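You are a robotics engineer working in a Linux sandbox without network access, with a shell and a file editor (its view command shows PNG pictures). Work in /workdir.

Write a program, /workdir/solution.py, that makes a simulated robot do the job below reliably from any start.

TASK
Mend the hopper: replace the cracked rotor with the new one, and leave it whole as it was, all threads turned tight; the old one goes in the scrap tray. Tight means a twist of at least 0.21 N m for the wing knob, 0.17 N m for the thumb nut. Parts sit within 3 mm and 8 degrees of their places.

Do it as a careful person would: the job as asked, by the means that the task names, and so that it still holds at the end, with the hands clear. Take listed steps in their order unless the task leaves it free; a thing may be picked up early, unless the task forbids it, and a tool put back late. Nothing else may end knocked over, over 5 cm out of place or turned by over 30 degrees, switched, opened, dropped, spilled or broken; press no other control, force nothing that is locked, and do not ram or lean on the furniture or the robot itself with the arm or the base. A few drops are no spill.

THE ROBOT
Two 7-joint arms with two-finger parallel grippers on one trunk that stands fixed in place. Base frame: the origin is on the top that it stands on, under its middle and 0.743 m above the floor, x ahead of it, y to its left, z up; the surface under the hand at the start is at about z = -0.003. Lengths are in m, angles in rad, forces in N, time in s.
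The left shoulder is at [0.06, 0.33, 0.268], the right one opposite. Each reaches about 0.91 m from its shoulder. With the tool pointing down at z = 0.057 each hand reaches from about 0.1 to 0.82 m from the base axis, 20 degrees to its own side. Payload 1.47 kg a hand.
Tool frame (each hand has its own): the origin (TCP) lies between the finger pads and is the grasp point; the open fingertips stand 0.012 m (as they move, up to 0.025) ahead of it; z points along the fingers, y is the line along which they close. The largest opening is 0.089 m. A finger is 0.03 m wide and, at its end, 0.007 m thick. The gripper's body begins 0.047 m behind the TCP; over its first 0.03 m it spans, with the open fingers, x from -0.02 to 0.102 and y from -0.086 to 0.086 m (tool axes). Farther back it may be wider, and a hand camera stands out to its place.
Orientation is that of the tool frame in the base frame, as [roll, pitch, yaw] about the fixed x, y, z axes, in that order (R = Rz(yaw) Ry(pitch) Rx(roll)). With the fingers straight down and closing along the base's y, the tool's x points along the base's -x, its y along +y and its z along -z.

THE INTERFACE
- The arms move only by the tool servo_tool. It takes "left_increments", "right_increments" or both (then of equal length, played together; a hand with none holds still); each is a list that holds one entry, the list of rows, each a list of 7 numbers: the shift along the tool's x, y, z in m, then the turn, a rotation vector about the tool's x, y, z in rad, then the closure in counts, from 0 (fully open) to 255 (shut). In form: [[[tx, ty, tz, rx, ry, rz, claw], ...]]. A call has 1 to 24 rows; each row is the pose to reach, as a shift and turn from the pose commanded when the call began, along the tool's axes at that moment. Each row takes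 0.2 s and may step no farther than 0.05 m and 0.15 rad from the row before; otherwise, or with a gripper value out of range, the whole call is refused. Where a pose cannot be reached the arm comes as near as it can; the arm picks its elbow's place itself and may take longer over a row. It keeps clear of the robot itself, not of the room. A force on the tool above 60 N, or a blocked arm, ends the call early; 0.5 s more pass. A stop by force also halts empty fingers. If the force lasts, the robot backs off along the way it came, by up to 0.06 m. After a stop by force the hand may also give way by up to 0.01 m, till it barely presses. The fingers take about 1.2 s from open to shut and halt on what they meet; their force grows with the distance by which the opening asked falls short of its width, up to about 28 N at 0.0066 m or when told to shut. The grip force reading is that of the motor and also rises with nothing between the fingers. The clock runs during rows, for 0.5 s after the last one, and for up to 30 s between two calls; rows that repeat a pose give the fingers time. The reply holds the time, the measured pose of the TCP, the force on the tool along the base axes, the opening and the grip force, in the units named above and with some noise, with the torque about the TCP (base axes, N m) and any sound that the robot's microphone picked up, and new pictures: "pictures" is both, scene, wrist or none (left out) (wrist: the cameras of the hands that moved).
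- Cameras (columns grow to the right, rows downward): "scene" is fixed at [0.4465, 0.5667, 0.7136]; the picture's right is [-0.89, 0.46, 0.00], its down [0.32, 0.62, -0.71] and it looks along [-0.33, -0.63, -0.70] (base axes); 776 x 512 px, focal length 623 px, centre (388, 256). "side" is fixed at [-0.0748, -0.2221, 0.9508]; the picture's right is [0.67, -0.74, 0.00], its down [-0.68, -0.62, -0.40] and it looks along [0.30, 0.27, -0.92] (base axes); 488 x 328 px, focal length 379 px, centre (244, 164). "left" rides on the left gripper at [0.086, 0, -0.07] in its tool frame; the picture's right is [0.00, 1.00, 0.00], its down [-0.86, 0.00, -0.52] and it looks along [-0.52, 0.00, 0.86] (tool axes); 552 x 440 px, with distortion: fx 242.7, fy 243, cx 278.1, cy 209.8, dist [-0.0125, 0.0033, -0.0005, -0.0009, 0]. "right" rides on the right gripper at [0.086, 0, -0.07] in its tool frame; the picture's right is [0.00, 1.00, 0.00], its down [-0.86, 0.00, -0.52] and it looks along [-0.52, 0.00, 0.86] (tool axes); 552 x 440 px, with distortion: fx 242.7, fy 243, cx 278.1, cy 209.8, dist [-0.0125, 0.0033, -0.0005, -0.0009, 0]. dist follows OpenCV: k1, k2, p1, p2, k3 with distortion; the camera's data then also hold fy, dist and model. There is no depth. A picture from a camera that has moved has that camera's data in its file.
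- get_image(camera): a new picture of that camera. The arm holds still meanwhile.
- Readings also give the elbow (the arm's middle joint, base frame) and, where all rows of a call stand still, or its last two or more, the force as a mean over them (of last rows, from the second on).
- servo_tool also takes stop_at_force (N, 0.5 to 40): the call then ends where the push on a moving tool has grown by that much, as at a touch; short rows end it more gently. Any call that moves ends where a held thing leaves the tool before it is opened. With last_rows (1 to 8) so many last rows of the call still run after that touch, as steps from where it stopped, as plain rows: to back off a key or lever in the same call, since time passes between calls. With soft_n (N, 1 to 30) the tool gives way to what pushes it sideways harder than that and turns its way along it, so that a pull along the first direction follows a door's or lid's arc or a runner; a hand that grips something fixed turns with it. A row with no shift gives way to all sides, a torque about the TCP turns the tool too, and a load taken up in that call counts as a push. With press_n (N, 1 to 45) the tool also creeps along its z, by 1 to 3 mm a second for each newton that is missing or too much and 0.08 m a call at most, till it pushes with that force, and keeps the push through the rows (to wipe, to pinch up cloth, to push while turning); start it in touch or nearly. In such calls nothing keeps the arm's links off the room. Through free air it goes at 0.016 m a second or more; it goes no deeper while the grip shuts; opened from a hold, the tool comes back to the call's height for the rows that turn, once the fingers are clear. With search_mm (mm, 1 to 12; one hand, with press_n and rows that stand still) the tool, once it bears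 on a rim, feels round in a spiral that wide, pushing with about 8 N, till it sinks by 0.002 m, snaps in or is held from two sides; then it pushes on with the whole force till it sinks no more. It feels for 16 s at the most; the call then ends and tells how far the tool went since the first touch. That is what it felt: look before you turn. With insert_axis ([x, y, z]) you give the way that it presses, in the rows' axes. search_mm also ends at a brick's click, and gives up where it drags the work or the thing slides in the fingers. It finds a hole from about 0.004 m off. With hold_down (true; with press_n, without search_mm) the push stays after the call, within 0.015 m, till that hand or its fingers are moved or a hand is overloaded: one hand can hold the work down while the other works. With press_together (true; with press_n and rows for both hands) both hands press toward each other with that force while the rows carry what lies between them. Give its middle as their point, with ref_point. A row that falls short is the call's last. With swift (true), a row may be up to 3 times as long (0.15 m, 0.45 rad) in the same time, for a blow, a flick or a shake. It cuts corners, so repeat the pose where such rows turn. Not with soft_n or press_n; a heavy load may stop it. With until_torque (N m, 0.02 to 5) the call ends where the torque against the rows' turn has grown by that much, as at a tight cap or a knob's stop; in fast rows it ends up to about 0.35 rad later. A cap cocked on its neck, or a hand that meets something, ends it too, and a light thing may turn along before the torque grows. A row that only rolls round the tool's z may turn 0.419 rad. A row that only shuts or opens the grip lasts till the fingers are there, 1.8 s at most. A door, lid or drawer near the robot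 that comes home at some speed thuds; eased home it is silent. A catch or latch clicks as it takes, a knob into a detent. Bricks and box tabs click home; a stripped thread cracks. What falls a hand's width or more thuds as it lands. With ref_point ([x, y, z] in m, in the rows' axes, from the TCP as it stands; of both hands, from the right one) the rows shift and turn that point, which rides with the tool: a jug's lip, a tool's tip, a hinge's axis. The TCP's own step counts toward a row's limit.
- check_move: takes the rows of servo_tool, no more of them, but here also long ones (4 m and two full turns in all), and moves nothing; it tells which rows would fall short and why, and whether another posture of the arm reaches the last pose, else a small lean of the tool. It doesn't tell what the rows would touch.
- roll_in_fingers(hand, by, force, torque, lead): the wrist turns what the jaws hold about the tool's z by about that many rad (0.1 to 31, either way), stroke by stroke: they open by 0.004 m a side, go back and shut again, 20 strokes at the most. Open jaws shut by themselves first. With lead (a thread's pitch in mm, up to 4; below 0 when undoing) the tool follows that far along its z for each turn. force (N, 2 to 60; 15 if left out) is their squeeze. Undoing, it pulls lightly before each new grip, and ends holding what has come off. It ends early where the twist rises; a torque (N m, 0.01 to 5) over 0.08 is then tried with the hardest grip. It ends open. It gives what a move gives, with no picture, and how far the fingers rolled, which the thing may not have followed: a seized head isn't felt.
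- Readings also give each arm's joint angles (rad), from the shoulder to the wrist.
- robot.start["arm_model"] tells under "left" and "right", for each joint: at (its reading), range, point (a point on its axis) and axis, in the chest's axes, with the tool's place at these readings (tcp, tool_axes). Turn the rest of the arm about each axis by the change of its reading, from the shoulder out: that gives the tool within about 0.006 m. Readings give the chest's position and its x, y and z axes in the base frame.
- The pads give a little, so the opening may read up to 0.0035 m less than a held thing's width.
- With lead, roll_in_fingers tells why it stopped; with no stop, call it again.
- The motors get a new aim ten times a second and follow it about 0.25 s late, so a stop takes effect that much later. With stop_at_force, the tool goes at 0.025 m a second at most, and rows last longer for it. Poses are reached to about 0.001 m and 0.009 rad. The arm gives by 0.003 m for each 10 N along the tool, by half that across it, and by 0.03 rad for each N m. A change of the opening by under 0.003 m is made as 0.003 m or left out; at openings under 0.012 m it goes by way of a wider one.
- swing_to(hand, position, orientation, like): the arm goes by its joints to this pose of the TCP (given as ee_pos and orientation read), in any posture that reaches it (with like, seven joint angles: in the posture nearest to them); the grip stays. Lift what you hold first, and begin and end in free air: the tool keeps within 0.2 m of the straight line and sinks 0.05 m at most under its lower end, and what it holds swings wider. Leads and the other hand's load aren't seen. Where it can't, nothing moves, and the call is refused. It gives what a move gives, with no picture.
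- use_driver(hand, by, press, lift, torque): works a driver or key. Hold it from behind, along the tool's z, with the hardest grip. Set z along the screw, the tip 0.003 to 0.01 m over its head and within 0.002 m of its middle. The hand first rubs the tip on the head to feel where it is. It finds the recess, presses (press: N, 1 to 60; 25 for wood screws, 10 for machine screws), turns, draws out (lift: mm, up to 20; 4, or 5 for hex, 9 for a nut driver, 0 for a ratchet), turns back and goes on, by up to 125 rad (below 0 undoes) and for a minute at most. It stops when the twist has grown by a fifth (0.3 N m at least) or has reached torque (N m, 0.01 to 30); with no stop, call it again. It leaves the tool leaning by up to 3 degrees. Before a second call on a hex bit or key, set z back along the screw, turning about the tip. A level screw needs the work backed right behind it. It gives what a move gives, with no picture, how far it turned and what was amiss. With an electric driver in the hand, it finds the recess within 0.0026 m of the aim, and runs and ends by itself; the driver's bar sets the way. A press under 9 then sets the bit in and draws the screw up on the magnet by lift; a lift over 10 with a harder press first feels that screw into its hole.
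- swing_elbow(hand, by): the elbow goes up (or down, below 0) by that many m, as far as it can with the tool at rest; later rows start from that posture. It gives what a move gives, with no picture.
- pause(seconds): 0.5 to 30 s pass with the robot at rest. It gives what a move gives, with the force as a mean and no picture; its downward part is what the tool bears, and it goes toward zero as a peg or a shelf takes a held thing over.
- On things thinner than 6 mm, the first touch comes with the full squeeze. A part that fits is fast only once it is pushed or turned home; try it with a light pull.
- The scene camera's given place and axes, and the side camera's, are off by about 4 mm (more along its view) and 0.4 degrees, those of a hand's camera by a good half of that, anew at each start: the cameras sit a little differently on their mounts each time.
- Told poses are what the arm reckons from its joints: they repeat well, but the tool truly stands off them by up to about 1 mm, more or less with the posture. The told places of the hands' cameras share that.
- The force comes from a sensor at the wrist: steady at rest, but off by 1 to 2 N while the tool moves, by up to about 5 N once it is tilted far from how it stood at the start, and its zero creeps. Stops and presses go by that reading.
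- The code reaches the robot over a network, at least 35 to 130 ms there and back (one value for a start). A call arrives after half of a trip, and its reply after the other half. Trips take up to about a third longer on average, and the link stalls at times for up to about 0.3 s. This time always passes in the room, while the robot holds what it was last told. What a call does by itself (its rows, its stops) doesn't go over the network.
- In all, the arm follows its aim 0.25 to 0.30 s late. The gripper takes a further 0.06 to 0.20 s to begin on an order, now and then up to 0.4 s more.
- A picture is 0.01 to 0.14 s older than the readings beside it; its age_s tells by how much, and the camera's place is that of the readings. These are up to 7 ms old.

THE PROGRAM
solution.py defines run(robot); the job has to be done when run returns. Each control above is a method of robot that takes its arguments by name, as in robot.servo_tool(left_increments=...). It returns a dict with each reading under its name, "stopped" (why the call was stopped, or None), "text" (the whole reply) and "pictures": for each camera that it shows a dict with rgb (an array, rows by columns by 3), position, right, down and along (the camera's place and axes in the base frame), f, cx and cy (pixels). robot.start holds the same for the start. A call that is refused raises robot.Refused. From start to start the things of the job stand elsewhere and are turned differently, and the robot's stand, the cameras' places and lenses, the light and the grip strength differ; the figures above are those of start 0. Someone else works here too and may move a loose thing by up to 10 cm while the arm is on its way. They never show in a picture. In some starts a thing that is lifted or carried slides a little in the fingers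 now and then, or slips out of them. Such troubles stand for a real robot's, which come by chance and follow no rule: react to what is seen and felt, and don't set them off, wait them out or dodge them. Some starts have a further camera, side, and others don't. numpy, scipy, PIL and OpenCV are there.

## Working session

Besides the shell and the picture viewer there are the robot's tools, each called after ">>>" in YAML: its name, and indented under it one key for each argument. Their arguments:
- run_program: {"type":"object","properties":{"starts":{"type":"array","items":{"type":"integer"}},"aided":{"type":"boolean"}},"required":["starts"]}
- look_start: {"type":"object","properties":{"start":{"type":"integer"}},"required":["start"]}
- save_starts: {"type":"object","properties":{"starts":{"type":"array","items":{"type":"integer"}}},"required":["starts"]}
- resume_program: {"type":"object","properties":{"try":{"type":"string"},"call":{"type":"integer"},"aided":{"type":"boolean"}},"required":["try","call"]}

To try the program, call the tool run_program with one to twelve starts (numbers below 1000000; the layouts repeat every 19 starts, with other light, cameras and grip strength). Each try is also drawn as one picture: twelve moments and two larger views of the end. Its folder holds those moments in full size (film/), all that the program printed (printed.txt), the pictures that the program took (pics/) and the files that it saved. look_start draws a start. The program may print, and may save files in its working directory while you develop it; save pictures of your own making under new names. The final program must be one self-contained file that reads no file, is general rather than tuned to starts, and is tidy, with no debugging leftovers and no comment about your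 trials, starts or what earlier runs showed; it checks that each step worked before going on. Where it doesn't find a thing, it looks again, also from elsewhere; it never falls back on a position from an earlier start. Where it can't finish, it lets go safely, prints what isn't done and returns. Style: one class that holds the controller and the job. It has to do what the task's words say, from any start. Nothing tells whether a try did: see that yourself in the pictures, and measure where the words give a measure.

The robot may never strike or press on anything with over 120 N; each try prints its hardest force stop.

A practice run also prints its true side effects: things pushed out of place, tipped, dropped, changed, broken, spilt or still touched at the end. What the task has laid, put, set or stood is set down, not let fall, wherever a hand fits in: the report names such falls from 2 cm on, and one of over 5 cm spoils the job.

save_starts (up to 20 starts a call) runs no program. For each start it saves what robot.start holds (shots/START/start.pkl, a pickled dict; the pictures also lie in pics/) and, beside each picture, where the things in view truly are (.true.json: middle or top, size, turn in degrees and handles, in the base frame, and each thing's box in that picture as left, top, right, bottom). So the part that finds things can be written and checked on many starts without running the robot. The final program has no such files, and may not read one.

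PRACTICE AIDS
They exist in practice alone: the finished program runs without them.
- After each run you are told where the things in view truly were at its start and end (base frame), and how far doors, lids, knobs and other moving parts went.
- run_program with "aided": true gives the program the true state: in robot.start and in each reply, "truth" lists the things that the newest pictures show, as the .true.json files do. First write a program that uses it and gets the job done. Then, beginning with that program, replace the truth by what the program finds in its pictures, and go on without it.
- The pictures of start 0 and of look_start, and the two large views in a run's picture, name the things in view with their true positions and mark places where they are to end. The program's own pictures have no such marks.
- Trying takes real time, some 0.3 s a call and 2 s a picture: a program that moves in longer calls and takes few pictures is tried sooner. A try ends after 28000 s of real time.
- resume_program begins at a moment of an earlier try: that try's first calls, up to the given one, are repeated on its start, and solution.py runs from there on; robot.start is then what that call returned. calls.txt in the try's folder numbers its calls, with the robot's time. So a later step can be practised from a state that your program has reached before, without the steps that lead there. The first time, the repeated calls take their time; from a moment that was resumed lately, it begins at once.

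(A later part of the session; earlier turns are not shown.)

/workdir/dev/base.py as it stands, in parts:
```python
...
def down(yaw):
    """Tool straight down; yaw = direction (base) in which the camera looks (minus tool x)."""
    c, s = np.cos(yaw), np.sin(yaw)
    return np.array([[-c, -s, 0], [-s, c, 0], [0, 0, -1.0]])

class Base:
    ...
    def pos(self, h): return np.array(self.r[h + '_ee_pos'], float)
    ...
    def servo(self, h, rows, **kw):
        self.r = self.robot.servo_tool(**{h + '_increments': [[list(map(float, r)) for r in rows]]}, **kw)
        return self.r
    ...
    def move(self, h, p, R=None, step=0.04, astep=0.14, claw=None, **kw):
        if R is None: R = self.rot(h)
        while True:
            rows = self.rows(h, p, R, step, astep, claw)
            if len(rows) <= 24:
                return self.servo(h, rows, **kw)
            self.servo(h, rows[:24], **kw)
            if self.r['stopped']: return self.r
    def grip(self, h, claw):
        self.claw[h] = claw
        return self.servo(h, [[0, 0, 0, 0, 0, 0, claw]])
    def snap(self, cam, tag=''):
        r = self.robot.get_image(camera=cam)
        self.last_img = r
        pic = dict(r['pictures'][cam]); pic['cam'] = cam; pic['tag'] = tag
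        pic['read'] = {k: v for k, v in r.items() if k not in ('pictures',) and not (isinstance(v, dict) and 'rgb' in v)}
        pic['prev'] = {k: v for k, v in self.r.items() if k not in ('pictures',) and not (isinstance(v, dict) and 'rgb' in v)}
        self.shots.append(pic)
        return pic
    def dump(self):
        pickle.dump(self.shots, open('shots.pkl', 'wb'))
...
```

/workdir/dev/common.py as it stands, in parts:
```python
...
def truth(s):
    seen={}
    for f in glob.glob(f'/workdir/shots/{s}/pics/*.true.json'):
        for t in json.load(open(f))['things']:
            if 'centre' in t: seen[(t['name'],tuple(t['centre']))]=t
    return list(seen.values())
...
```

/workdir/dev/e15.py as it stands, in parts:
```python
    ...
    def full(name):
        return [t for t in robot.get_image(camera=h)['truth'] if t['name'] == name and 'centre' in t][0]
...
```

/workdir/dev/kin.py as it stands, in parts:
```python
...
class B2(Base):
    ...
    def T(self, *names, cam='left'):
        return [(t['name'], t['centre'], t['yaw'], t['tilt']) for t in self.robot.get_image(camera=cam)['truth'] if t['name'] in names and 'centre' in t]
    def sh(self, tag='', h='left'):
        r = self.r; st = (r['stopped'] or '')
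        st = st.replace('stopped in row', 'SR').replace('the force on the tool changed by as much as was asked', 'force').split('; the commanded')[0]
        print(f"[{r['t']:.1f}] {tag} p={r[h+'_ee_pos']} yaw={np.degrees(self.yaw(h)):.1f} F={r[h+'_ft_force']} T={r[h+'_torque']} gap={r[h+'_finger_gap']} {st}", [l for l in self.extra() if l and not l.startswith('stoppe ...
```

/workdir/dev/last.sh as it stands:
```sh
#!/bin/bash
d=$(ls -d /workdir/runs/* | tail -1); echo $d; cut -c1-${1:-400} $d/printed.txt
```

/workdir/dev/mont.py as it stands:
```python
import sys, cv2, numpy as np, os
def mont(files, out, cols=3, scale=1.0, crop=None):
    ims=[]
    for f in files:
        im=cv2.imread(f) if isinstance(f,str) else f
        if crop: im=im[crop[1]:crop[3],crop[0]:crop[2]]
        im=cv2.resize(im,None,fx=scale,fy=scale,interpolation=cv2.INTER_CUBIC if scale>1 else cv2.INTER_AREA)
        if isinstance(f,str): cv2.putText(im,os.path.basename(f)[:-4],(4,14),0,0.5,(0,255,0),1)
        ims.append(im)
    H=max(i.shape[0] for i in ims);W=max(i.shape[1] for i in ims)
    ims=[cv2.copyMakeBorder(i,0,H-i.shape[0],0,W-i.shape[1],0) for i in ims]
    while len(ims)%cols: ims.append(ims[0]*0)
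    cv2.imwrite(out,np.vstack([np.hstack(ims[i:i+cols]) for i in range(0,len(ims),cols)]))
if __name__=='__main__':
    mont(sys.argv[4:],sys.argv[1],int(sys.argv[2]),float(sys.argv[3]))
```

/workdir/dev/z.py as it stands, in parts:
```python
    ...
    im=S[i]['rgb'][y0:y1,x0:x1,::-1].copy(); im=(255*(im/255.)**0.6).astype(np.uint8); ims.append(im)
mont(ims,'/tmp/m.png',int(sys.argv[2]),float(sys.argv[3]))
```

>>> resume_program:
  try: "016_start0"
  call: 532
  aided: true

```text
start 0: the program ran to its end; ended at 954 s after 67 calls; force stops 0; side effects: none; picture: runs/017_start0/film.png
truly, at the start (base frame, m): hopper base middle [0.211, 0.012, 0.038], turned -83.0 degrees; rotor middle [0.268, 0.227, 0.009], turned -66.0 degrees; hopper bowl middle [0.211, 0.012, 0.082], turned -83.0 degrees; wing knob middle [0.211, 0.012, 0.079], turned -83.0 degrees; thumb nut middle [0.2, 0.106, 0.057], turned -83.0 degrees; thumb nut middle [0.222, -0.083, 0.057], turned -83.0 degrees; cracked rotor middle [0.211, 0.012, 0.058], turned -83.0 degrees; scrap tray top [0.242, -0.232, 0.001], turned -91.0 degrees; leaflet middle [0.48, -0.043, 0.135], turned -94.0 degrees; scrap tray middle [0.242, -0.232, 0.009], turned -91.0 degrees
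truly, at the end (base frame, m): hopper base middle [0.211, 0.013, 0.038], turned -83.0 degrees; rotor middle [0.211, 0.013, 0.058], turned -83.0 degrees; hopper bowl middle [0.212, 0.014, 0.082], turned -83.0 degrees; wing knob middle [0.211, 0.013, 0.079], turned -167.0 degrees; thumb nut middle [0.331, 0.12, 0.004], turned 136.0 degrees; thumb nut middle [0.32, -0.099, 0.004], turned 147.0 degrees; cracked rotor middle [0.242, -0.232, 0.013], turned -83.0 degrees; scrap tray top [0.242, -0.232, 0.001], turned -91.0 degrees; leaflet middle [0.48, -0.043, 0.135], turned -94.0 degrees; scrap tray middle [0.242, -0.232, 0.009], turned -91.0 degrees
 (left hand): it sank and bears again, or is held from two sides ['the left tool went since the first touch: [-0.0011, -0.0002, -0.0129]']
      [0.212, 0.012, 0.083] -83.0 1 [0.046, 0.119] [('hopper base', [0.211, 0.013, 0.038], -83.0, 0)]
[912.6] (0, -2, 0) p=[0.2674, 0.0166, 0.1381] yaw=97.0 F=[0.3, -0.8, -1.4] T=[0.14, -0.03, 0.0] gap=0.0054 SR 6 (left hand): force []
      [0.212, 0.01, 0.095] -83.0 0 [0.059, 0.131]
[920.3]     p=[0.2678, 0.0184, 0.124] yaw=96.9 F=[-0.5, -0.4, 0.6] T=[0.1, -0.03, -0.03] gap=0.0054 SR 2 (left hand): it sank and bears again, or is held from two sides ['the left tool went since the first touch: [0.0005, 0.0021, -0.013]']
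      [0.211, 0.012, 0.082] -84.0 0 [0.046, 0.118] [('hopper base', [0.211, 0.013, 0.038], -83.0, 0)]
[924.3] (0, 0, 1.5) p=[0.2676, 0.0204, 0.1372] yaw=98.4 F=[-0.1, -0.8, -1.6] T=[0.13, -0.09, -0.01] gap=0.0054 SR 7 (left hand): force []
      [0.212, 0.012, 0.095] -82.0 0 [0.059, 0.13]
[929.5]     p=[0.2686, 0.0197, 0.124] yaw=97.0 F=[-0.3, -0.5, 0.2] T=[0.15, -0.08, 0.01] gap=0.0054 SR 2 (left hand): it sank and bears again, or is held from two sides ['the left tool went since the first touch: [0.0005, -0.0005, -0.0125]']
      [0.212, 0.013, 0.082] -83.0 1 [0.046, 0.118] [('hopper base', [0.211, 0.013, 0.038], -83.0, 0)]
[933.5] (1.5, 1.5, -1) p=[0.2684, 0.0192, 0.1367] yaw=96.0 F=[0.3, -1.0, -1.5] T=[0.16, -0.03, 0.0] gap=0.0054 SR 7 (left hand): force []
      [0.213, 0.014, 0.095] -84.0 0 [0.059, 0.13]
[938.4]     p=[0.2695, 0.0186, 0.1237] yaw=97.3 F=[0.1, -0.9, 0.9] T=[0.1, -0.05, -0.01] gap=0.0054 SR 2 (left hand): it sank and bears again, or is held from two sides ['the left tool went since the first touch: [0.0002, -0.0002, -0.0111]']
      [0.212, 0.012, 0.084] -83.0 3 [0.045, 0.123] [('hopper base', [0.211, 0.013, 0.038], -83.0, 0)]
[943.4] (0, 0, 0) p=[0.267, 0.0186, 0.127] yaw=96.9 F=[0.1, -0.8, -1.4] T=[0.13, -0.05, 0.01] gap=0.0054 SR 12 (left hand): force []
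      [0.211, 0.012, 0.084] -84.0 2 [0.046, 0.123]
[950.5]     p=[0.2683, 0.0218, 0.1238] yaw=97.3 F=[0.2, -2.0, 0.4] T=[0.06, -0.02, 0.03] gap=0.0054 SR 2 (left hand): it sank and bears again, or is held from two sides ['the left tool went since the first touch: [0.0004, 0.0033, -0.0014]']
      [0.212, 0.014, 0.082] -83.0 1 [0.046, 0.119] [('hopper base', [0.211, 0.013, 0.038], -83.0, 0)]
{'name': 'hopper bowl', 'centre': [0.212, 0.014, 0.082], 'size': [0.215, 0.119, 0.07], 'yaw': -83.0, 'tilt': 0, 'foot_top_z': [0.047, 0.117]}
```

```bash
cd /workdir; dev/last.sh 300
```

```text
/workdir/runs/017_start0
[869.1]  p=[0.4208, 0.3998, 0.0747] yaw=97.2 F=[0.0, -0.8, 0.0] T=[0.13, 0.0, 0.0] gap=0.0228  []
[870.7]  p=[0.4208, 0.3998, 0.0748] yaw=97.2 F=[-0.1, -1.1, 0.7] T=[-0.07, 0.03, -0.01] gap=0.0054  []
[872.1]  p=[0.4214, 0.3999, 0.18] yaw=97.3 F=[0.1, -0.6, -1.5] T=[0.09, -0.07, 0.01] gap=0.0054  []
{'name': 'hopper bowl', 'centre': [0.366, 0.392, 0.137], 'size': [0.215, 0.119, 0.07], 'yaw': -83.0, 'tilt': 1, 'foot_top_z': [0.102, 0.173]}
[877.0]  p=[0.2684, 0.0197, 0.1451] yaw=96.9 F=[-0.1, -0.5, -1.5] T=[0.09, -0.08, 0.0] gap=0.0054  []
{'name': 'hopper bowl', 'centre': [0.212, 0.013, 0.102], 'size': [0.215, 0.119, 0.07], 'yaw': -83.0, 'tilt': 0, 'foot_top_z': [0.067, 0.137]}
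[0.00116768 0.00036842]
[883.0] (0, 0, 0) p=[0.2672, 0.0192, 0.1244] yaw=96.9 F=[-0.6, -0.1, 1.4] T=[0.17, -0.05, -0.01] gap=0.0054 SR 13 (left hand): force []
      [0.211, 0.013, 0.082] -83.0 0 [0.047, 0.117]
[900.4]     p=[0.2658, 0.0209, 0.1245] yaw=96.8 F=[0.3, -4.2, -0.7] T=[0.09, -0.06, 0.14] gap=0.0054  ['the left tool went since the first touch: [-0.0015, 0.0018, 0.0003]']
      [0.21, 0.014, 0.082] -83.0 0 [0.047, 0.118] [('hopper base', [0.211, 0.013, 0.038], -83.0, 0)]
[904.4] (2, 0, 0) p=[0.2702, 0.0191, 0.1383] yaw=97.1 F=[0.0, -0.8, -1.4] T=[0.13, -0.07, 0.0] gap=0.0054 SR 6 (left hand): force []
      [0.214, 0.012, 0.095] -83.0 0 [0.06, 0.131]
[908.7]     p=[0.2688, 0.0189, 0.124] yaw=97.1 F=[-0.4, -0.4, 0.3] T=[0.1, -0.08, -0.02] gap=0.0054 SR 2 (left hand): it sank and bears again, or is held from two sides ['the left tool went since the first touch: [-0.0011, -0.0002, -0.0129]']
      [0.212, 0.012, 0.083] -83.0 1 [0.046, 0.119] [('hopper base', [0.211, 0.013, 0.038], -83.0, 0)]
[912.6] (0, -2, 0) p=[0.2674, 0.0166, 0.1381] yaw=97.0 F=[0.3, -0.8, -1.4] T=[0.14, -0.03, 0.0] gap=0.0054 SR 6 (left hand): force []
      [0.212, 0.01, 0.095] -83.0 0 [0.059, 0.131]
[920.3]     p=[0.2678, 0.0184, 0.124] yaw=96.9 F=[-0.5, -0.4, 0.6] T=[0.1, -0.03, -0.03] gap=0.0054 SR 2 (left hand): it sank and bears again, or is held from two sides ['the left tool went since the first touch: [0.0005, 0.0021, -0.013]']
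      [0.211, 0.012, 0.082] -84.0 0 [0.046, 0.118] [('hopper base', [0.211, 0.013, 0.038], -83.0, 0)]
[924.3] (0, 0, 1.5) p=[0.2676, 0.0204, 0.1372] yaw=98.4 F=[-0.1, -0.8, -1.6] T=[0.13, -0.09, -0.01] gap=0.0054 SR 7 (left hand): force []
      [0.212, 0.012, 0.095] -82.0 0 [0.059, 0.13]
[929.5]     p=[0.2686, 0.0197, 0.124] yaw=97.0 F=[-0.3, -0.5, 0.2] T=[0.15, -0.08, 0.01] gap=0.0054 SR 2 (left hand): it sank and bears again, or is held from two sides ['the left tool went since the first touch: [0.0005, -0.0005, -0.0125]']
      [0.212, 0.013, 0.082] -83.0 1 [0.046, 0.118] [('hopper base', [0.211, 0.013, 0.038], -83.0, 0)]
[933.5] (1.5, 1.5, -1) p=[0.2684, 0.0192, 0.1367] yaw=96.0 F=[0.3, -1.0, -1.5] T=[0.16, -0.03, 0.0] gap=0.0054 SR 7 (left hand): force []
      [0.213, 0.014, 0.095] -84.0 0 [0.059, 0.13]
[938.4]     p=[0.2695, 0.0186, 0.1237] yaw=97.3 F=[0.1, -0.9, 0.9] T=[0.1, -0.05, -0.01] gap=0.0054 SR 2 (left hand): it sank and bears again, or is held from two sides ['the left tool went since the first touch: [0.0002, -0.0002, -0.0111]']
      [0.212, 0.012, 0.084] -83.0 3 [0.045, 0.123] [('hopper base', [0.211, 0.013, 0.038], -83.0, 0)]
[943.4] (0, 0, 0) p=[0.267, 0.0186, 0.127] yaw=96.9 F=[0.1, -0.8, -1.4] T=[0.13, -0.05, 0.01] gap=0.0054 SR 12 (left hand): force []
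      [0.211, 0.012, 0.084] -84.0 2 [0.046, 0.123]
[950.5]     p=[0.2683, 0.0218, 0.1238] yaw=97.3 F=[0.2, -2.0, 0.4] T=[0.06, -0.02, 0.03] gap=0.0054 SR 2 (left hand): it sank and bears again, or is held from two sides ['the left tool went since the first touch: [0.0004, 0.0033, -0.0014]']
      [0.212, 0.014, 0.082] -83.0 1 [0.046, 0.119] [('hopper base', [0.211, 0.013, 0.038], -83.0, 0)]
{'name': 'hopper bowl', 'centre': [0.212, 0.014, 0.082], 'size': [0.215, 0.119, 0.07], 'yaw': -83.0, 'tilt': 0, 'foot_top_z': [0.047, 0.117]}
```

```bash
cd /workdir; tail -1 runs/017_start0/calls.txt; cat > dev/e16.py <<'E'
def run(robot):
    b = B2(robot); h = 'left'; b.claw[h] = 150
    Y = np.radians(97); p = np.array([0.331, 0.12])
    b.move(h, [*p, 0.17], down(Y), claw=140); b.move(h, [*p, 0.08], down(Y)); b.snap(h, 'nut table')
    b.move(h, [*p, 0.026], step=0.01, stop_at_force=3); b.sh(); b.snap(h, 'nut table'); b.grip(h, 255); b.sh(); b.snap(h, 'nut grip')
    b.move(h, [*p, 0.12]); b.snap(h, 'nut held')
    c = np.array([0.1993, 0.1068]); R = down(Y + 0.4)
    b.move(h, [*c, 0.12], R); b.snap(h, 'nut over'); b.move(h, [*c, 0.097], R); b.snap(h, 'nut over'); b.sh(); print(b.T('thumb nut'))
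    for dx, dy in ((0, 0), (2, 0), (0, -2), (-1.5, 1.5), (0, 0)):
        q = c + [dx / 1000, dy / 1000]
        b.move(h, [*q, 0.097], R); b.move(h, [*q, 0.097], R)
        b.move(h, [*q, 0.075], R, step=0.002, stop_at_force=2); b.sh((dx, dy))
        if b.pos(h)[2] > 0.0865:
            b.servo(h, [[0, 0, 0, 0, 0, 0, 255]] * 2, press_n=3, search_mm=3); b.sh('   ')
        print('     ', b.T('thumb nut', 'hopper base'))
    b.servo(h, [[0, 0, 0.0003, 0, 0, 0.4, 255], [0, 0, 0.0006, 0, 0, 0.8, 255]]); b.sh('turn'); b.claw[h] = 255
    b.servo(h, [[0, 0, -0.001 * i, 0, 0, 0, 255] for i in range(1, 5)], stop_at_force=3); b.sh('pull')
    for k in range(22):
        rows = []
        for i in range(4):
            z = 0.00011 * i
            rows += [[0, 0, z, 0, 0, -0.01, 172], [0, 0, z, 0, 0, -0.41, 172], [0, 0, z, 0, 0, -0.82, 172], [0, 0, z, 0, 0, -0.81, 200],
                     [0, 0, z, 0, 0, -0.41, 200], [0, 0, z + 0.00011, 0, 0, 0, 200]]
        b.servo(h, rows); b.sh(k); b.claw[h] = 200
        if k > 11: print('     ', b.T('thumb nut'))
        if k > 16: break
    for j in range(3):
        b.servo(h, [[0, 0, 0, 0, 0, -0.01, 172], [0, 0, 0, 0, 0, -0.41, 172], [0, 0, 0, 0, 0, -0.82, 172], [0, 0, 0, 0, 0, -0.82, 255]]); b.sh('grip')
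        L = []
        for k in range(20):
            b.servo(h, [[0, 0, 0, 0, 0, 0.04, 255]]); L.append(b.r[h + '_torque'][2])
        print(L); print('     ', b.T('thumb nut', 'hopper base'))
    b.grip(h, 160); b.move(h, [*c, 0.16]); b.dump()
E
cat dev/base.py dev/kin.py dev/e16.py > solution.py
```

```text
599 953.5 s get_image
```

>>> resume_program:
  try: "017_start0"
  call: 599
  aided: true

```text
start 0: the program ran to its end; ended at 1217 s after 133 calls; force stops 0; side effects: none; picture: runs/018_start0/film.png
truly, at the start (base frame, m): hopper base middle [0.211, 0.012, 0.038], turned -83.0 degrees; rotor middle [0.268, 0.227, 0.009], turned -66.0 degrees; hopper bowl middle [0.211, 0.012, 0.082], turned -83.0 degrees; wing knob middle [0.211, 0.012, 0.079], turned -83.0 degrees; thumb nut middle [0.2, 0.106, 0.057], turned -83.0 degrees; thumb nut middle [0.222, -0.083, 0.057], turned -83.0 degrees; cracked rotor middle [0.211, 0.012, 0.058], turned -83.0 degrees; scrap tray top [0.242, -0.232, 0.001], turned -91.0 degrees; leaflet middle [0.48, -0.043, 0.135], turned -94.0 degrees; scrap tray middle [0.242, -0.232, 0.009], turned -91.0 degrees
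truly, at the end (base frame, m): hopper base middle [0.21, 0.016, 0.038], turned -83.0 degrees; rotor middle [0.21, 0.016, 0.058], turned -83.0 degrees; hopper bowl middle [0.211, 0.016, 0.082], turned -83.0 degrees; wing knob middle [0.21, 0.016, 0.079], turned -167.0 degrees; thumb nut middle [0.199, 0.11, 0.057], turned 0.0 degrees; thumb nut middle [0.32, -0.099, 0.004], turned 147.0 degrees; cracked rotor middle [0.242, -0.232, 0.013], turned -83.0 degrees; scrap tray top [0.242, -0.232, 0.001], turned -91.0 degrees; leaflet middle [0.48, -0.043, 0.135], turned -94.0 degrees; scrap tray middle [0.242, -0.232, 0.009], turned -91.0 degrees
1.1, 0.1] T=[0.17, 0.03, 0.02] gap=0.0224  []
[1112.8] 11 p=[0.1985, 0.1089, 0.0803] yaw=73.6 F=[-0.2, -1.2, 0.0] T=[0.18, 0.04, 0.0] gap=0.0231  []
[1118.3] 12 p=[0.1984, 0.109, 0.0797] yaw=73.5 F=[-2.5, -3.4, 0.0] T=[0.15, 0.08, 0.02] gap=0.0231  []
      [('thumb nut', [0.198, 0.11, 0.058], 7.0, 0), ('thumb nut', [0.32, -0.099, 0.004], 147.0, 0)]
[1123.9] 13 p=[0.1985, 0.1092, 0.0795] yaw=73.8 F=[-2.3, -1.0, 1.3] T=[0.12, 0.08, 0.02] gap=0.0224  []
      [('thumb nut', [0.198, 0.11, 0.058], -152.0, 0), ('thumb nut', [0.32, -0.099, 0.004], 147.0, 0)]
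[1129.5] 14 p=[0.1983, 0.1088, 0.0784] yaw=73.5 F=[-0.6, -1.5, -0.2] T=[0.16, 0.06, -0.01] gap=0.0231  []
      [('thumb nut', [0.198, 0.11, 0.057], 51.0, 0), ('thumb nut', [0.32, -0.099, 0.004], 147.0, 0)]
[1135.5] 15 p=[0.1985, 0.1093, 0.0784] yaw=73.9 F=[-3.1, -0.3, 1.3] T=[0.13, 0.07, 0.06] gap=0.0231  []
      [('thumb nut', [0.199, 0.11, 0.057], 10.0, 0), ('thumb nut', [0.32, -0.099, 0.004], 147.0, 0)]
[1141.7] 16 p=[0.1986, 0.11, 0.0772] yaw=73.9 F=[-1.8, 0.5, -0.1] T=[0.21, 0.07, 0.03] gap=0.0231  []
      [('thumb nut', [0.199, 0.11, 0.057], 10.0, 0), ('thumb nut', [0.32, -0.099, 0.004], 147.0, 0)]
[1147.8] 17 p=[0.1984, 0.109, 0.0773] yaw=73.9 F=[-0.7, -1.3, -0.4] T=[0.2, 0.04, 0.02] gap=0.0231  []
      [('thumb nut', [0.199, 0.11, 0.057], 10.0, 0), ('thumb nut', [0.32, -0.099, 0.004], 147.0, 0)]
[1150.4] grip p=[0.1992, 0.1089, 0.0779] yaw=120.7 F=[-0.4, -1.6, 1.9] T=[0.14, 0.08, 0.03] gap=0.0228  []
[0.05, 0.09, 0.18, 0.22, 0.21, 0.23, 0.25, 0.21, 0.2, 0.12, 0.1, 0.15, 0.04, 0.09, 0.08, 0.05, 0.05, 0.09, 0.15, 0.22]
      [('hopper base', [0.21, 0.016, 0.038], -83.0, 0), ('thumb nut', [0.199, 0.11, 0.057], 3.0, 0), ('thumb nut', [0.32, -0.099, 0.004], 147.0, 0)]
[1171.8] grip p=[0.2001, 0.109, 0.0791] yaw=122.3 F=[3.5, -1.4, -0.2] T=[0.17, 0.02, -0.01] gap=0.0231  []
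[0.1, -0.03, 0.04, 0.04, 0.02, 0.12, 0.15, 0.23, 0.24, 0.19, 0.17, 0.19, 0.12, 0.12, 0.09, 0.07, 0.04, 0.03, 0.08, 0.08]
      [('hopper base', [0.21, 0.016, 0.038], -83.0, 0), ('thumb nut', [0.199, 0.11, 0.057], 1.0, 0), ('thumb nut', [0.32, -0.099, 0.004], 147.0, 0)]
[1193.5] grip p=[0.2, 0.1094, 0.0783] yaw=123.4 F=[2.2, 0.5, 0.3] T=[0.13, 0.03, 0.01] gap=0.0231  []
[0.02, 0.12, 0.1, 0.06, 0.03, -0.03, 0.11, 0.17, 0.22, 0.23, 0.2, 0.17, 0.15, 0.13, 0.13, 0.07, 0.09, 0.0, 0.02, 0.07]
      [('hopper base', [0.21, 0.016, 0.038], -83.0, 0), ('thumb nut', [0.199, 0.11, 0.057], 0.0, 0), ('thumb nut', [0.32, -0.099, 0.004], 147.0, 0)]
```

```bash
cd /workdir; dev/last.sh 260
```

```text
/workdir/runs/018_start0
[959.0]  p=[0.3313, 0.1189, 0.0261] yaw=97.0 F=[0.1, -0.5, -0.1] T=[0.08, 0.02, 0.01] gap=0.0401  []
[960.6]  p=[0.3312, 0.1189, 0.0262] yaw=97.0 F=[0.2, -0.8, 0.2] T=[0.13, 0.01, 0.01] gap=0.0228  []
[964.8]  p=[0.1991, 0.1073, 0.0974] yaw=120.3 F=[0.2, -0.6, -0.4] T=[0.09, 0.04, 0.0] gap=0.0228  []
[('thumb nut', [0.199, 0.108, 0.075], 160.0, 0), ('thumb nut', [0.32, -0.099, 0.004], 147.0, 0)]
[968.7] (0, 0) p=[0.1992, 0.107, 0.0875] yaw=119.8 F=[0.1, -0.6, -0.1] T=[0.1, 0.02, 0.0] gap=0.0228 SR 7 (left hand): force []
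[986.4]     p=[0.1962, 0.1069, 0.0851] yaw=119.2 F=[2.1, 0.5, 4.8] T=[0.13, 0.01, 0.0] gap=0.0228  ['the left tool went since the first touch: [-0.0029, 0.0001, 0.0]']
      [('hopper base', [0.209, 0.013, 0.038], -82.0, 0), ('thumb nut', [0.197, 0.107, 0.063], 162.0, 1), ('thumb nut', [0.32, -0.099, 0.004], 147.0, 0)]
[990.4] (2, 0) p=[0.2016, 0.1068, 0.0886] yaw=119.8 F=[0.0, -0.8, 0.5] T=[0.16, 0.02, 0.0] gap=0.0228 SR 7 (left hand): force []
[1002.8]     p=[0.2064, 0.1056, 0.0836] yaw=119.9 F=[-0.2, -0.8, 0.4] T=[0.14, 0.03, 0.0] gap=0.0228 SR 2 (left hand): it sank and bears again, or is held from two sides ['the left tool went since the first touch: [0.0049, -0.0007, -0.0049]']
      [('hopper base', [0.209, 0.013, 0.038], -82.0, 0), ('thumb nut', [0.206, 0.106, 0.062], 163.0, 1), ('thumb nut', [0.32, -0.099, 0.004], 147.0, 0)]
[1006.8] (0, -2) p=[0.1993, 0.1047, 0.0884] yaw=119.9 F=[0.0, -0.7, 0.4] T=[0.13, 0.02, 0.0] gap=0.0228 SR 7 (left hand): force []
[1019.8]     p=[0.2025, 0.0961, 0.0788] yaw=120.0 F=[0.3, -1.7, 0.4] T=[0.15, -0.01, 0.0] gap=0.0224 SR 2 (left hand): it sank and bears again, or is held from two sides ['the left tool went since the first touch: [0.0029, -0.0082, -0.0094]']
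      [('hopper base', [0.208, 0.013, 0.038], -82.0, 0), ('thumb nut', [0.203, 0.096, 0.057], 164.0, 1), ('thumb nut', [0.32, -0.099, 0.004], 147.0, 0)]
[1023.7] (-1.5, 1.5) p=[0.1982, 0.108, 0.0881] yaw=120.0 F=[0.0, -1.0, 0.6] T=[0.17, 0.03, 0.0] gap=0.0224 SR 7 (left hand): force []
[1033.5]     p=[0.1945, 0.1085, 0.0848] yaw=120.0 F=[0.2, -1.6, 0.2] T=[0.14, -0.03, -0.01] gap=0.0224 SR 2 (left hand): it sank and bears again, or is held from two sides ['the left tool went since the first touch: [-0.0037, 0.0009, -0.0034]']
      [('hopper base', [0.208, 0.014, 0.038], -82.0, 0), ('thumb nut', [0.195, 0.108, 0.063], 164.0, 0), ('thumb nut', [0.32, -0.099, 0.004], 147.0, 0)]
[1037.4] (0, 0) p=[0.1989, 0.1065, 0.0884] yaw=120.0 F=[0.3, -0.8, 0.4] T=[0.16, 0.05, 0.0] gap=0.0224 SR 7 (left hand): force []
[1044.7]     p=[0.1992, 0.1089, 0.0847] yaw=119.5 F=[0.4, -1.1, -0.2] T=[0.17, -0.01, 0.01] gap=0.0224 SR 2 (left hand): it sank and bears again, or is held from two sides ['the left tool went since the first touch: [0.0, 0.003, -0.0035]']
      [('hopper base', [0.21, 0.015, 0.038], -83.0, 0), ('thumb nut', [0.199, 0.11, 0.063], 164.0, 0), ('thumb nut', [0.32, -0.099, 0.004], 147.0, 0)]
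[1046.0] turn p=[0.1991, 0.1089, 0.0846] yaw=73.9 F=[0.0, -1.0, 0.0] T=[0.13, 0.01, 0.0] gap=0.0224  []
[1047.1] pull p=[0.1991, 0.1089, 0.0846] yaw=73.8 F=[0.0, -1.2, -0.2] T=[0.16, 0.0, -0.01] gap=0.0224 SR 3 (left hand): force []
[1052.5] 0 p=[0.1988, 0.109, 0.0843] yaw=73.5 F=[0.0, -0.8, 0.2] T=[0.16, 0.03, 0.0] gap=0.0228  []
[1058.0] 1 p=[0.1987, 0.1089, 0.0842] yaw=73.7 F=[-0.2, -1.2, 0.2] T=[0.16, 0.06, 0.02] gap=0.0231  []
[1063.6] 2 p=[0.1987, 0.1086, 0.0834] yaw=73.5 F=[-2.6, -4.7, -0.1] T=[0.13, 0.07, 0.02] gap=0.0224  []
[1069.0] 3 p=[0.1987, 0.1093, 0.0829] yaw=73.5 F=[0.0, -1.0, 0.0] T=[0.16, 0.05, 0.02] gap=0.0231  []
[1074.5] 4 p=[0.1988, 0.1095, 0.0821] yaw=74.0 F=[0.7, -1.7, -0.2] T=[0.12, 0.0, -0.01] gap=0.0231  []
[1080.0] 5 p=[0.1989, 0.1097, 0.0819] yaw=73.9 F=[-0.5, -0.6, -0.2] T=[0.2, -0.04, -0.02] gap=0.0231  []
[1085.4] 6 p=[0.1988, 0.1094, 0.0817] yaw=73.6 F=[0.9, -0.4, 0.0] T=[0.18, 0.04, 0.02] gap=0.0231  []
[1090.9] 7 p=[0.1989, 0.1097, 0.0811] yaw=73.7 F=[0.7, 0.0, 0.4] T=[0.22, -0.02, 0.02] gap=0.0228  []
[1096.3] 8 p=[0.1989, 0.1096, 0.0812] yaw=73.8 F=[0.1, -0.8, 0.4] T=[0.17, 0.03, -0.01] gap=0.0224  []
[1101.8] 9 p=[0.1989, 0.1095, 0.081] yaw=73.8 F=[-0.3, -0.9, 0.3] T=[0.14, 0.02, 0.02] gap=0.0231  []
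[1107.4] 10 p=[0.1985, 0.1089, 0.0804] yaw=73.5 F=[-0.2, -1.1, 0.1] T=[0.17, 0.03, 0.02] gap=0.0224  []
[1112.8] 11 p=[0.1985, 0.1089, 0.0803] yaw=73.6 F=[-0.2, -1.2, 0.0] T=[0.18, 0.04, 0.0] gap=0.0231  []
[1118.3] 12 p=[0.1984, 0.109, 0.0797] yaw=73.5 F=[-2.5, -3.4, 0.0] T=[0.15, 0.08, 0.02] gap=0.0231  []
      [('thumb nut', [0.198, 0.11, 0.058], 7.0, 0), ('thumb nut', [0.32, -0.099, 0.004], 147.0, 0)]
[1123.9] 13 p=[0.1985, 0.1092, 0.0795] yaw=73.8 F=[-2.3, -1.0, 1.3] T=[0.12, 0.08, 0.02] gap=0.0224  []
      [('thumb nut', [0.198, 0.11, 0.058], -152.0, 0), ('thumb nut', [0.32, -0.099, 0.004], 147.0, 0)]
[1129.5] 14 p=[0.1983, 0.1088, 0.0784] yaw=73.5 F=[-0.6, -1.5, -0.2] T=[0.16, 0.06, -0.01] gap=0.0231  []
      [('thumb nut', [0.198, 0.11, 0.057], 51.0, 0), ('thumb nut', [0.32, -0.099, 0.004], 147.0, 0)]
[1135.5] 15 p=[0.1985, 0.1093, 0.0784] yaw=73.9 F=[-3.1, -0.3, 1.3] T=[0.13, 0.07, 0.06] gap=0.0231  []
      [('thumb nut', [0.199, 0.11, 0.057], 10.0, 0), ('thumb nut', [0.32, -0.099, 0.004], 147.0, 0)]
[1141.7] 16 p=[0.1986, 0.11, 0.0772] yaw=73.9 F=[-1.8, 0.5, -0.1] T=[0.21, 0.07, 0.03] gap=0.0231  []
      [('thumb nut', [0.199, 0.11, 0.057], 10.0, 0), ('thumb nut', [0.32, -0.099, 0.004], 147.0, 0)]
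[1147.8] 17 p=[0.1984, 0.109, 0.0773] yaw=73.9 F=[-0.7, -1.3, -0.4] T=[0.2, 0.04, 0.02] gap=0.0231  []
      [('thumb nut', [0.199, 0.11, 0.057], 10.0, 0), ('thumb nut', [0.32, -0.099, 0.004], 147.0, 0)]
[1150.4] grip p=[0.1992, 0.1089, 0.0779] yaw=120.7 F=[-0.4, -1.6, 1.9] T=[0.14, 0.08, 0.03] gap=0.0228  []
[0.05, 0.09, 0.18, 0.22, 0.21, 0.23, 0.25, 0.21, 0.2, 0.12, 0.1, 0.15, 0.04, 0.09, 0.08, 0.05, 0.05, 0.09, 0.15, 0.22]
      [('hopper base', [0.21, 0.016, 0.038], -83.0, 0), ('thumb nut', [0.199, 0.11, 0.057], 3.0, 0), ('thumb nut', [0.32, -0.099, 0.004], 147.0, 0)]
[1171.8] grip p=[0.2001, 0.109, 0.0791] yaw=122.3 F=[3.5, -1.4, -0.2] T=[0.17, 0.02, -0.01] gap=0.0231  []
[0.1, -0.03, 0.04, 0.04, 0.02, 0.12, 0.15, 0.23, 0.24, 0.19, 0.17, 0.19, 0.12, 0.12, 0.09, 0.07, 0.04, 0.03, 0.08, 0.08]
      [('hopper base', [0.21, 0.016, 0.038], -83.0, 0), ('thumb nut', [0.199, 0.11, 0.057], 1.0, 0), ('thumb nut', [0.32, -0.099, 0.004], 147.0, 0)]
[1193.5] grip p=[0.2, 0.1094, 0.0783] yaw=123.4 F=[2.2, 0.5, 0.3] T=[0.13, 0.03, 0.01] gap=0.0231  []
[0.02, 0.12, 0.1, 0.06, 0.03, -0.03, 0.11, 0.17, 0.22, 0.23, 0.2, 0.17, 0.15, 0.13, 0.13, 0.07, 0.09, 0.0, 0.02, 0.07]
      [('hopper base', [0.21, 0.016, 0.038], -83.0, 0), ('thumb nut', [0.199, 0.11, 0.057], 0.0, 0), ('thumb nut', [0.32, -0.099, 0.004], 147.0, 0)]
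```

```bash
cd /workdir; cat > /tmp/t.py <<'E'
import sys; sys.path.insert(0,'dev')
from common import *
for s in range(19):
    T=truth(s); D={}
    for t in T: D.setdefault(t['name'],[]).append(t)
    def f(n):
        if n not in D: return n+':-'
        t=D[n][0]; return f"{n.split()[-1]} {[round(x*1000) for x in t['size']]} z{[round(x*1000) for x in t['foot_top_z']]}"
    nn=D.get('thumb nut',[]); d=np.linalg.norm(np.subtract(nn[0]['centre'],nn[1]['centre'])) if len(nn)==2 else 0
    print(s,*[f(n) for n in ('hopper base','hopper bowl','thumb nut','wing knob','cracked rotor','rotor')],f'd={d*1000:.0f}', [D[n][0]['yaw'] for n in ('hopper base','cracked rotor','wing knob','thumb nut') if n in D], D['rotor'][0]['tilt'] if 'rotor' in D else '')
E
python /tmp/t.py | sed 's/, /,/g'
```

```text
0 base [228,127,81] z[-3,78] bowl [215,119,70] z[47,117] nut [23,23,14] z[50,64] knob [39,21,20] z[70,89] rotor [88,88,23] z[47,69] rotor [88,88,23] z[-3,20] d=190 [-83.0,-83.0,-83.0,-83.0] 0
1 base [255,142,91] z[-9,82] bowl [241,134,79] z[47,125] nut [26,26,16] z[51,66] knob [44,23,22] z[72,94] rotor [98,98,26] z[47,72] rotor [98,98,26] z[-9,17] d=213 [-73.0,-73.0,-73.0,-73.0] 0
2 base [226,126,81] z[-9,72] bowl [213,118,70] z[40,110] nut [23,23,14] z[44,58] knob [39,20,19] z[63,83] rotor [87,87,23] z[40,63] rotor [87,87,23] z[-9,14] d=189 [-47.0,-47.0,-47.0,-47.0] 0
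3 base [246,137,88] z[-1,86] bowl [232,129,76] z[52,128] nut [25,25,15] z[56,71] knob [42,22,21] z[77,98] rotor [95,95,25] z[52,77] rotor [95,95,25] z[-1,23] d=206 [-69.0,-69.0,-69.0,-69.0] 0
4 base [249,139,89] z[-7,82] bowl [235,130,77] z[47,124] nut [26,26,15] z[51,67] knob [43,22,21] z[73,94] rotor [96,96,25] z[47,72] rotor [96,96,25] z[-7,18] d=208 [-147.0,-147.0,-147.0,-147.0] 0
5 base [256,143,91] z[-2,89] bowl [241,134,79] z[54,132] nut [26,26,16] z[58,73] knob [44,23,22] z[80,102] rotor [99,99,26] z[54,79] rotor [99,99,26] z[-2,24] d=214 [-61.0,-61.0,-61.0,-61.0] 0
6 base [247,138,88] z[-8,80] bowl [233,129,76] z[46,122] nut [25,25,15] z[50,65] knob [43,22,21] z[71,92] rotor [95,95,25] z[46,70] rotor [95,95,25] z[-8,17] d=206 [-44.0,-44.0,-44.0,-44.0] 0
7 base [254,141,90] z[-9,82] bowl [239,133,78] z[47,125] nut [26,26,16] z[51,66] knob [44,23,22] z[72,94] rotor [98,98,25] z[47,72] rotor [98,98,25] z[-9,17] d=212 [-96.0,-96.0,-96.0,-96.0] 0
8 base [244,136,87] z[-6,81] bowl [230,128,75] z[47,122] nut [25,25,15] z[51,66] knob [42,22,21] z[71,92] rotor [94,94,25] z[47,71] rotor [94,94,25] z[-6,18] d=204 [-109.0,-109.0,-109.0,-109.0] 0
9 base [244,136,87] z[-2,85] bowl [230,128,75] z[51,126] nut [25,25,15] z[55,70] knob [42,22,21] z[76,97] rotor [94,94,24] z[51,75] rotor [94,94,24] z[-2,22] d=204 [-106.0,-106.0,-106.0,-106.0] 0
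10 base [229,127,81] z[-7,74] bowl [215,120,70] z[43,113] nut [23,23,14] z[46,60] knob [39,21,20] z[66,85] rotor [88,88,23] z[43,66] rotor [88,88,23] z[-7,16] d=191 [-93.0,-93.0,-93.0,-93.0] 0
11 base [232,129,83] z[-1,82] bowl [218,121,71] z[49,121] nut [24,24,14] z[53,67] knob [40,21,20] z[73,93] rotor [89,89,23] z[49,73] rotor [89,89,23] z[-1,22] d=194 [-136.0,-136.0,-136.0,-136.0] 0
12 base [231,129,82] z[-5,77] bowl [218,121,71] z[45,116] nut [24,24,14] z[48,63] knob [40,21,20] z[68,88] rotor [89,89,23] z[45,68] rotor [89,89,23] z[-5,18] d=193 [-100.0,-100.0,-100.0,-100.0] 0
13 base [234,130,83] z[-9,74] bowl [221,122,72] z[42,114] nut [24,24,14] z[45,60] knob [40,21,20] z[65,86] rotor [90,90,24] z[42,65] rotor [90,90,24] z[-9,14] d=196 [-87.0,-87.0,-87.0,-87.0] 0
14 base [236,132,84] z[-8,76] bowl [223,124,73] z[43,116] nut [24,24,15] z[47,62] knob [41,21,20] z[67,88] rotor [91,91,24] z[43,67] rotor [91,91,24] z[-8,16] d=197 [-5.0,-5.0,-5.0,-5.0] 0
15 base [231,129,82] z[0,82] bowl [218,121,71] z[50,121] nut [24,24,14] z[54,68] knob [40,21,20] z[74,94] rotor [89,89,23] z[50,73] rotor [89,89,23] z[0,23] d=194 [-169.0,-169.0,-169.0,-169.0] 0
16 base [227,127,81] z[-4,77] bowl [214,119,70] z[45,115] nut [23,23,14] z[49,63] knob [39,20,20] z[68,88] rotor [88,88,23] z[45,68] rotor [88,88,23] z[-4,18] d=190 [-28.0,-28.0,-28.0,-28.0] 0
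17 base [253,141,90] z[-6,84] bowl [238,132,78] z[49,127] nut [26,26,16] z[53,69] knob [43,23,22] z[75,97] rotor [97,97,25] z[49,74] rotor [97,97,25] z[-6,20] d=212 [-91.0,-91.0,-91.0,-91.0] 0
18 base [253,141,90] z[0,90] bowl [239,132,78] z[55,133] nut [26,26,16] z[59,75] knob [44,23,22] z[81,103] rotor [98,98,25] z[55,80] rotor [98,98,25] z[0,25] d=212 [-99.0,-99.0,-99.0,-99.0] 0
```

>>> save_starts:
  starts: [19,20,38,39,21,40]

```text
shots/19: start.pkl, pics/000_scene.true.json, pics/000_right.true.json, pics/000_left.true.json, pics/000_side.true.json
shots/20: start.pkl, pics/000_scene.true.json, pics/000_right.true.json, pics/000_left.true.json, pics/000_side.true.json
shots/38: start.pkl, pics/000_scene.true.json, pics/000_right.true.json, pics/000_left.true.json, pics/000_side.true.json
shots/39: start.pkl, pics/000_scene.true.json, pics/000_right.true.json, pics/000_left.true.json, pics/000_side.true.json
shots/21: start.pkl, pics/000_scene.true.json, pics/000_right.true.json, pics/000_left.true.json, pics/000_side.true.json
shots/40: start.pkl, pics/000_scene.true.json, pics/000_right.true.json, pics/000_left.true.json, pics/000_side.true.json
```

```bash
cd /workdir; cat > /tmp/t.py <<'E'
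import sys; sys.path.insert(0,'dev')
from common import *
for s in (0,19,38,1,20,39,2,21,40):
    T=truth(s); D={}
    for t in T: D.setdefault(t['name'],[]).append(t)
    print(s,*[f"{n} {D[n][0]['centre']} {D[n][0]['yaw']} {D[n][0]['size']}" for n in ('hopper base','rotor','scrap tray','leaflet') if n in D])
E
python /tmp/t.py | sed 's/, /,/g'
cat > /tmp/lay.py <<'E'
import sys; sys.path.insert(0,'dev')
from common import *
from mont import mont
ims=[]
for s in range(19):
    im=np.full((330,480,3),235,np.uint8); res=0.0025
    P=lambda x,y:(int((0.65-y)/res),int((0.72-x)/res))
    for t in truth(s):
        c=t['centre']; a=np.radians(t['yaw']); u=np.array([np.cos(a),np.sin(a)]); v=np.array([-u[1],u[0]])
        pts=[P(*(np.array(c[:2])+i*u*t['size'][0]/2+j*v*t['size'][1]/2)) for i,j in((1,1),(1,-1),(-1,-1),(-1,1))]
        col={'hopper base':(0,0,0),'rotor':(0,160,0),'scrap tray':(0,170,220),'leaflet':(200,0,200),'thumb nut':(0,0,255)}.get(t['name'],(255,100,0))
        cv2.polylines(im,[np.array(pts)],True,col,1)
    cv2.circle(im,P(0,0),int(.055/res),(90,90,90),-1)
    for y in(.33,-.33): cv2.rectangle(im,P(.06+.075,y+.075),P(.06-.075,y-.075),(90,90,90),1); cv2.circle(im,P(.06,y),int(.22/res),(190,190,190),1)
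    cv2.putText(im,str(s),(5,20),0,0.7,(0,0,0)); cv2.rectangle(im,(0,0),(479,329),(0,0,0))
    ims.append(im)
mont(ims,'/tmp/m.png',4,1)
E
python /tmp/lay.py
```

```text
0 hopper base [0.211,0.012,0.038] -83.0 [0.228,0.127,0.081] rotor [0.268,0.227,0.009] -66.0 [0.088,0.088,0.023] scrap tray [0.242,-0.232,0.009] -91.0 [0.157,0.144,0.023] leaflet [0.48,-0.043,0.135] -94.0 [0.435,0.2,0.275]
19 hopper base [0.211,0.012,0.038] -83.0 [0.228,0.127,0.081] rotor [0.268,0.227,0.009] -66.0 [0.088,0.088,0.023] scrap tray [0.242,-0.232,0.009] -91.0 [0.157,0.144,0.023] leaflet [0.48,-0.043,0.135] -94.0 [0.435,0.2,0.275]
38 hopper base [0.211,0.012,0.038] -83.0 [0.228,0.127,0.081] rotor [0.268,0.227,0.009] -66.0 [0.088,0.088,0.023] scrap tray [0.242,-0.232,0.009] -91.0 [0.157,0.144,0.023] leaflet [0.48,-0.043,0.135] -94.0 [0.435,0.2,0.275]
1 hopper base [0.275,0.08,0.037] -73.0 [0.255,0.142,0.091] rotor [0.398,0.37,0.004] -47.0 [0.098,0.098,0.026] scrap tray [0.311,-0.233,0.003] -92.0 [0.157,0.142,0.023] leaflet [0.607,0.023,0.128] -95.0 [0.432,0.198,0.273]
20 hopper base [0.275,0.08,0.037] -73.0 [0.255,0.142,0.091] rotor [0.398,0.37,0.004] -47.0 [0.098,0.098,0.026] scrap tray [0.311,-0.233,0.003] -92.0 [0.157,0.142,0.023] leaflet [0.607,0.023,0.128] -95.0 [0.432,0.198,0.273]
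39 hopper base [0.275,0.08,0.037] -73.0 [0.255,0.142,0.091] rotor [0.398,0.37,0.004] -47.0 [0.098,0.098,0.026] scrap tray [0.311,-0.233,0.003] -92.0 [0.157,0.142,0.023] leaflet [0.607,0.023,0.128] -95.0 [0.432,0.198,0.273]
2 hopper base [0.221,0.111,0.031] -47.0 [0.226,0.126,0.081] rotor [0.263,0.337,0.002] -115.0 [0.087,0.087,0.023] scrap tray [0.313,-0.144,0.002] -84.0 [0.161,0.126,0.022] leaflet [0.557,0.119,0.118] -95.0 [0.403,0.185,0.254]
21 hopper base [0.221,0.111,0.031] -47.0 [0.226,0.126,0.081] rotor [0.263,0.337,0.002] -115.0 [0.087,0.087,0.023] scrap tray [0.313,-0.144,0.002] -84.0 [0.161,0.126,0.022] leaflet [0.557,0.119,0.118] -95.0 [0.403,0.185,0.254]
40 hopper base [0.221,0.111,0.031] -47.0 [0.226,0.126,0.081] rotor [0.263,0.337,0.002] -115.0 [0.087,0.087,0.023] scrap tray [0.313,-0.144,0.002] -84.0 [0.161,0.126,0.022] leaflet [0.557,0.119,0.118] -95.0 [0.403,0.185,0.254]
```

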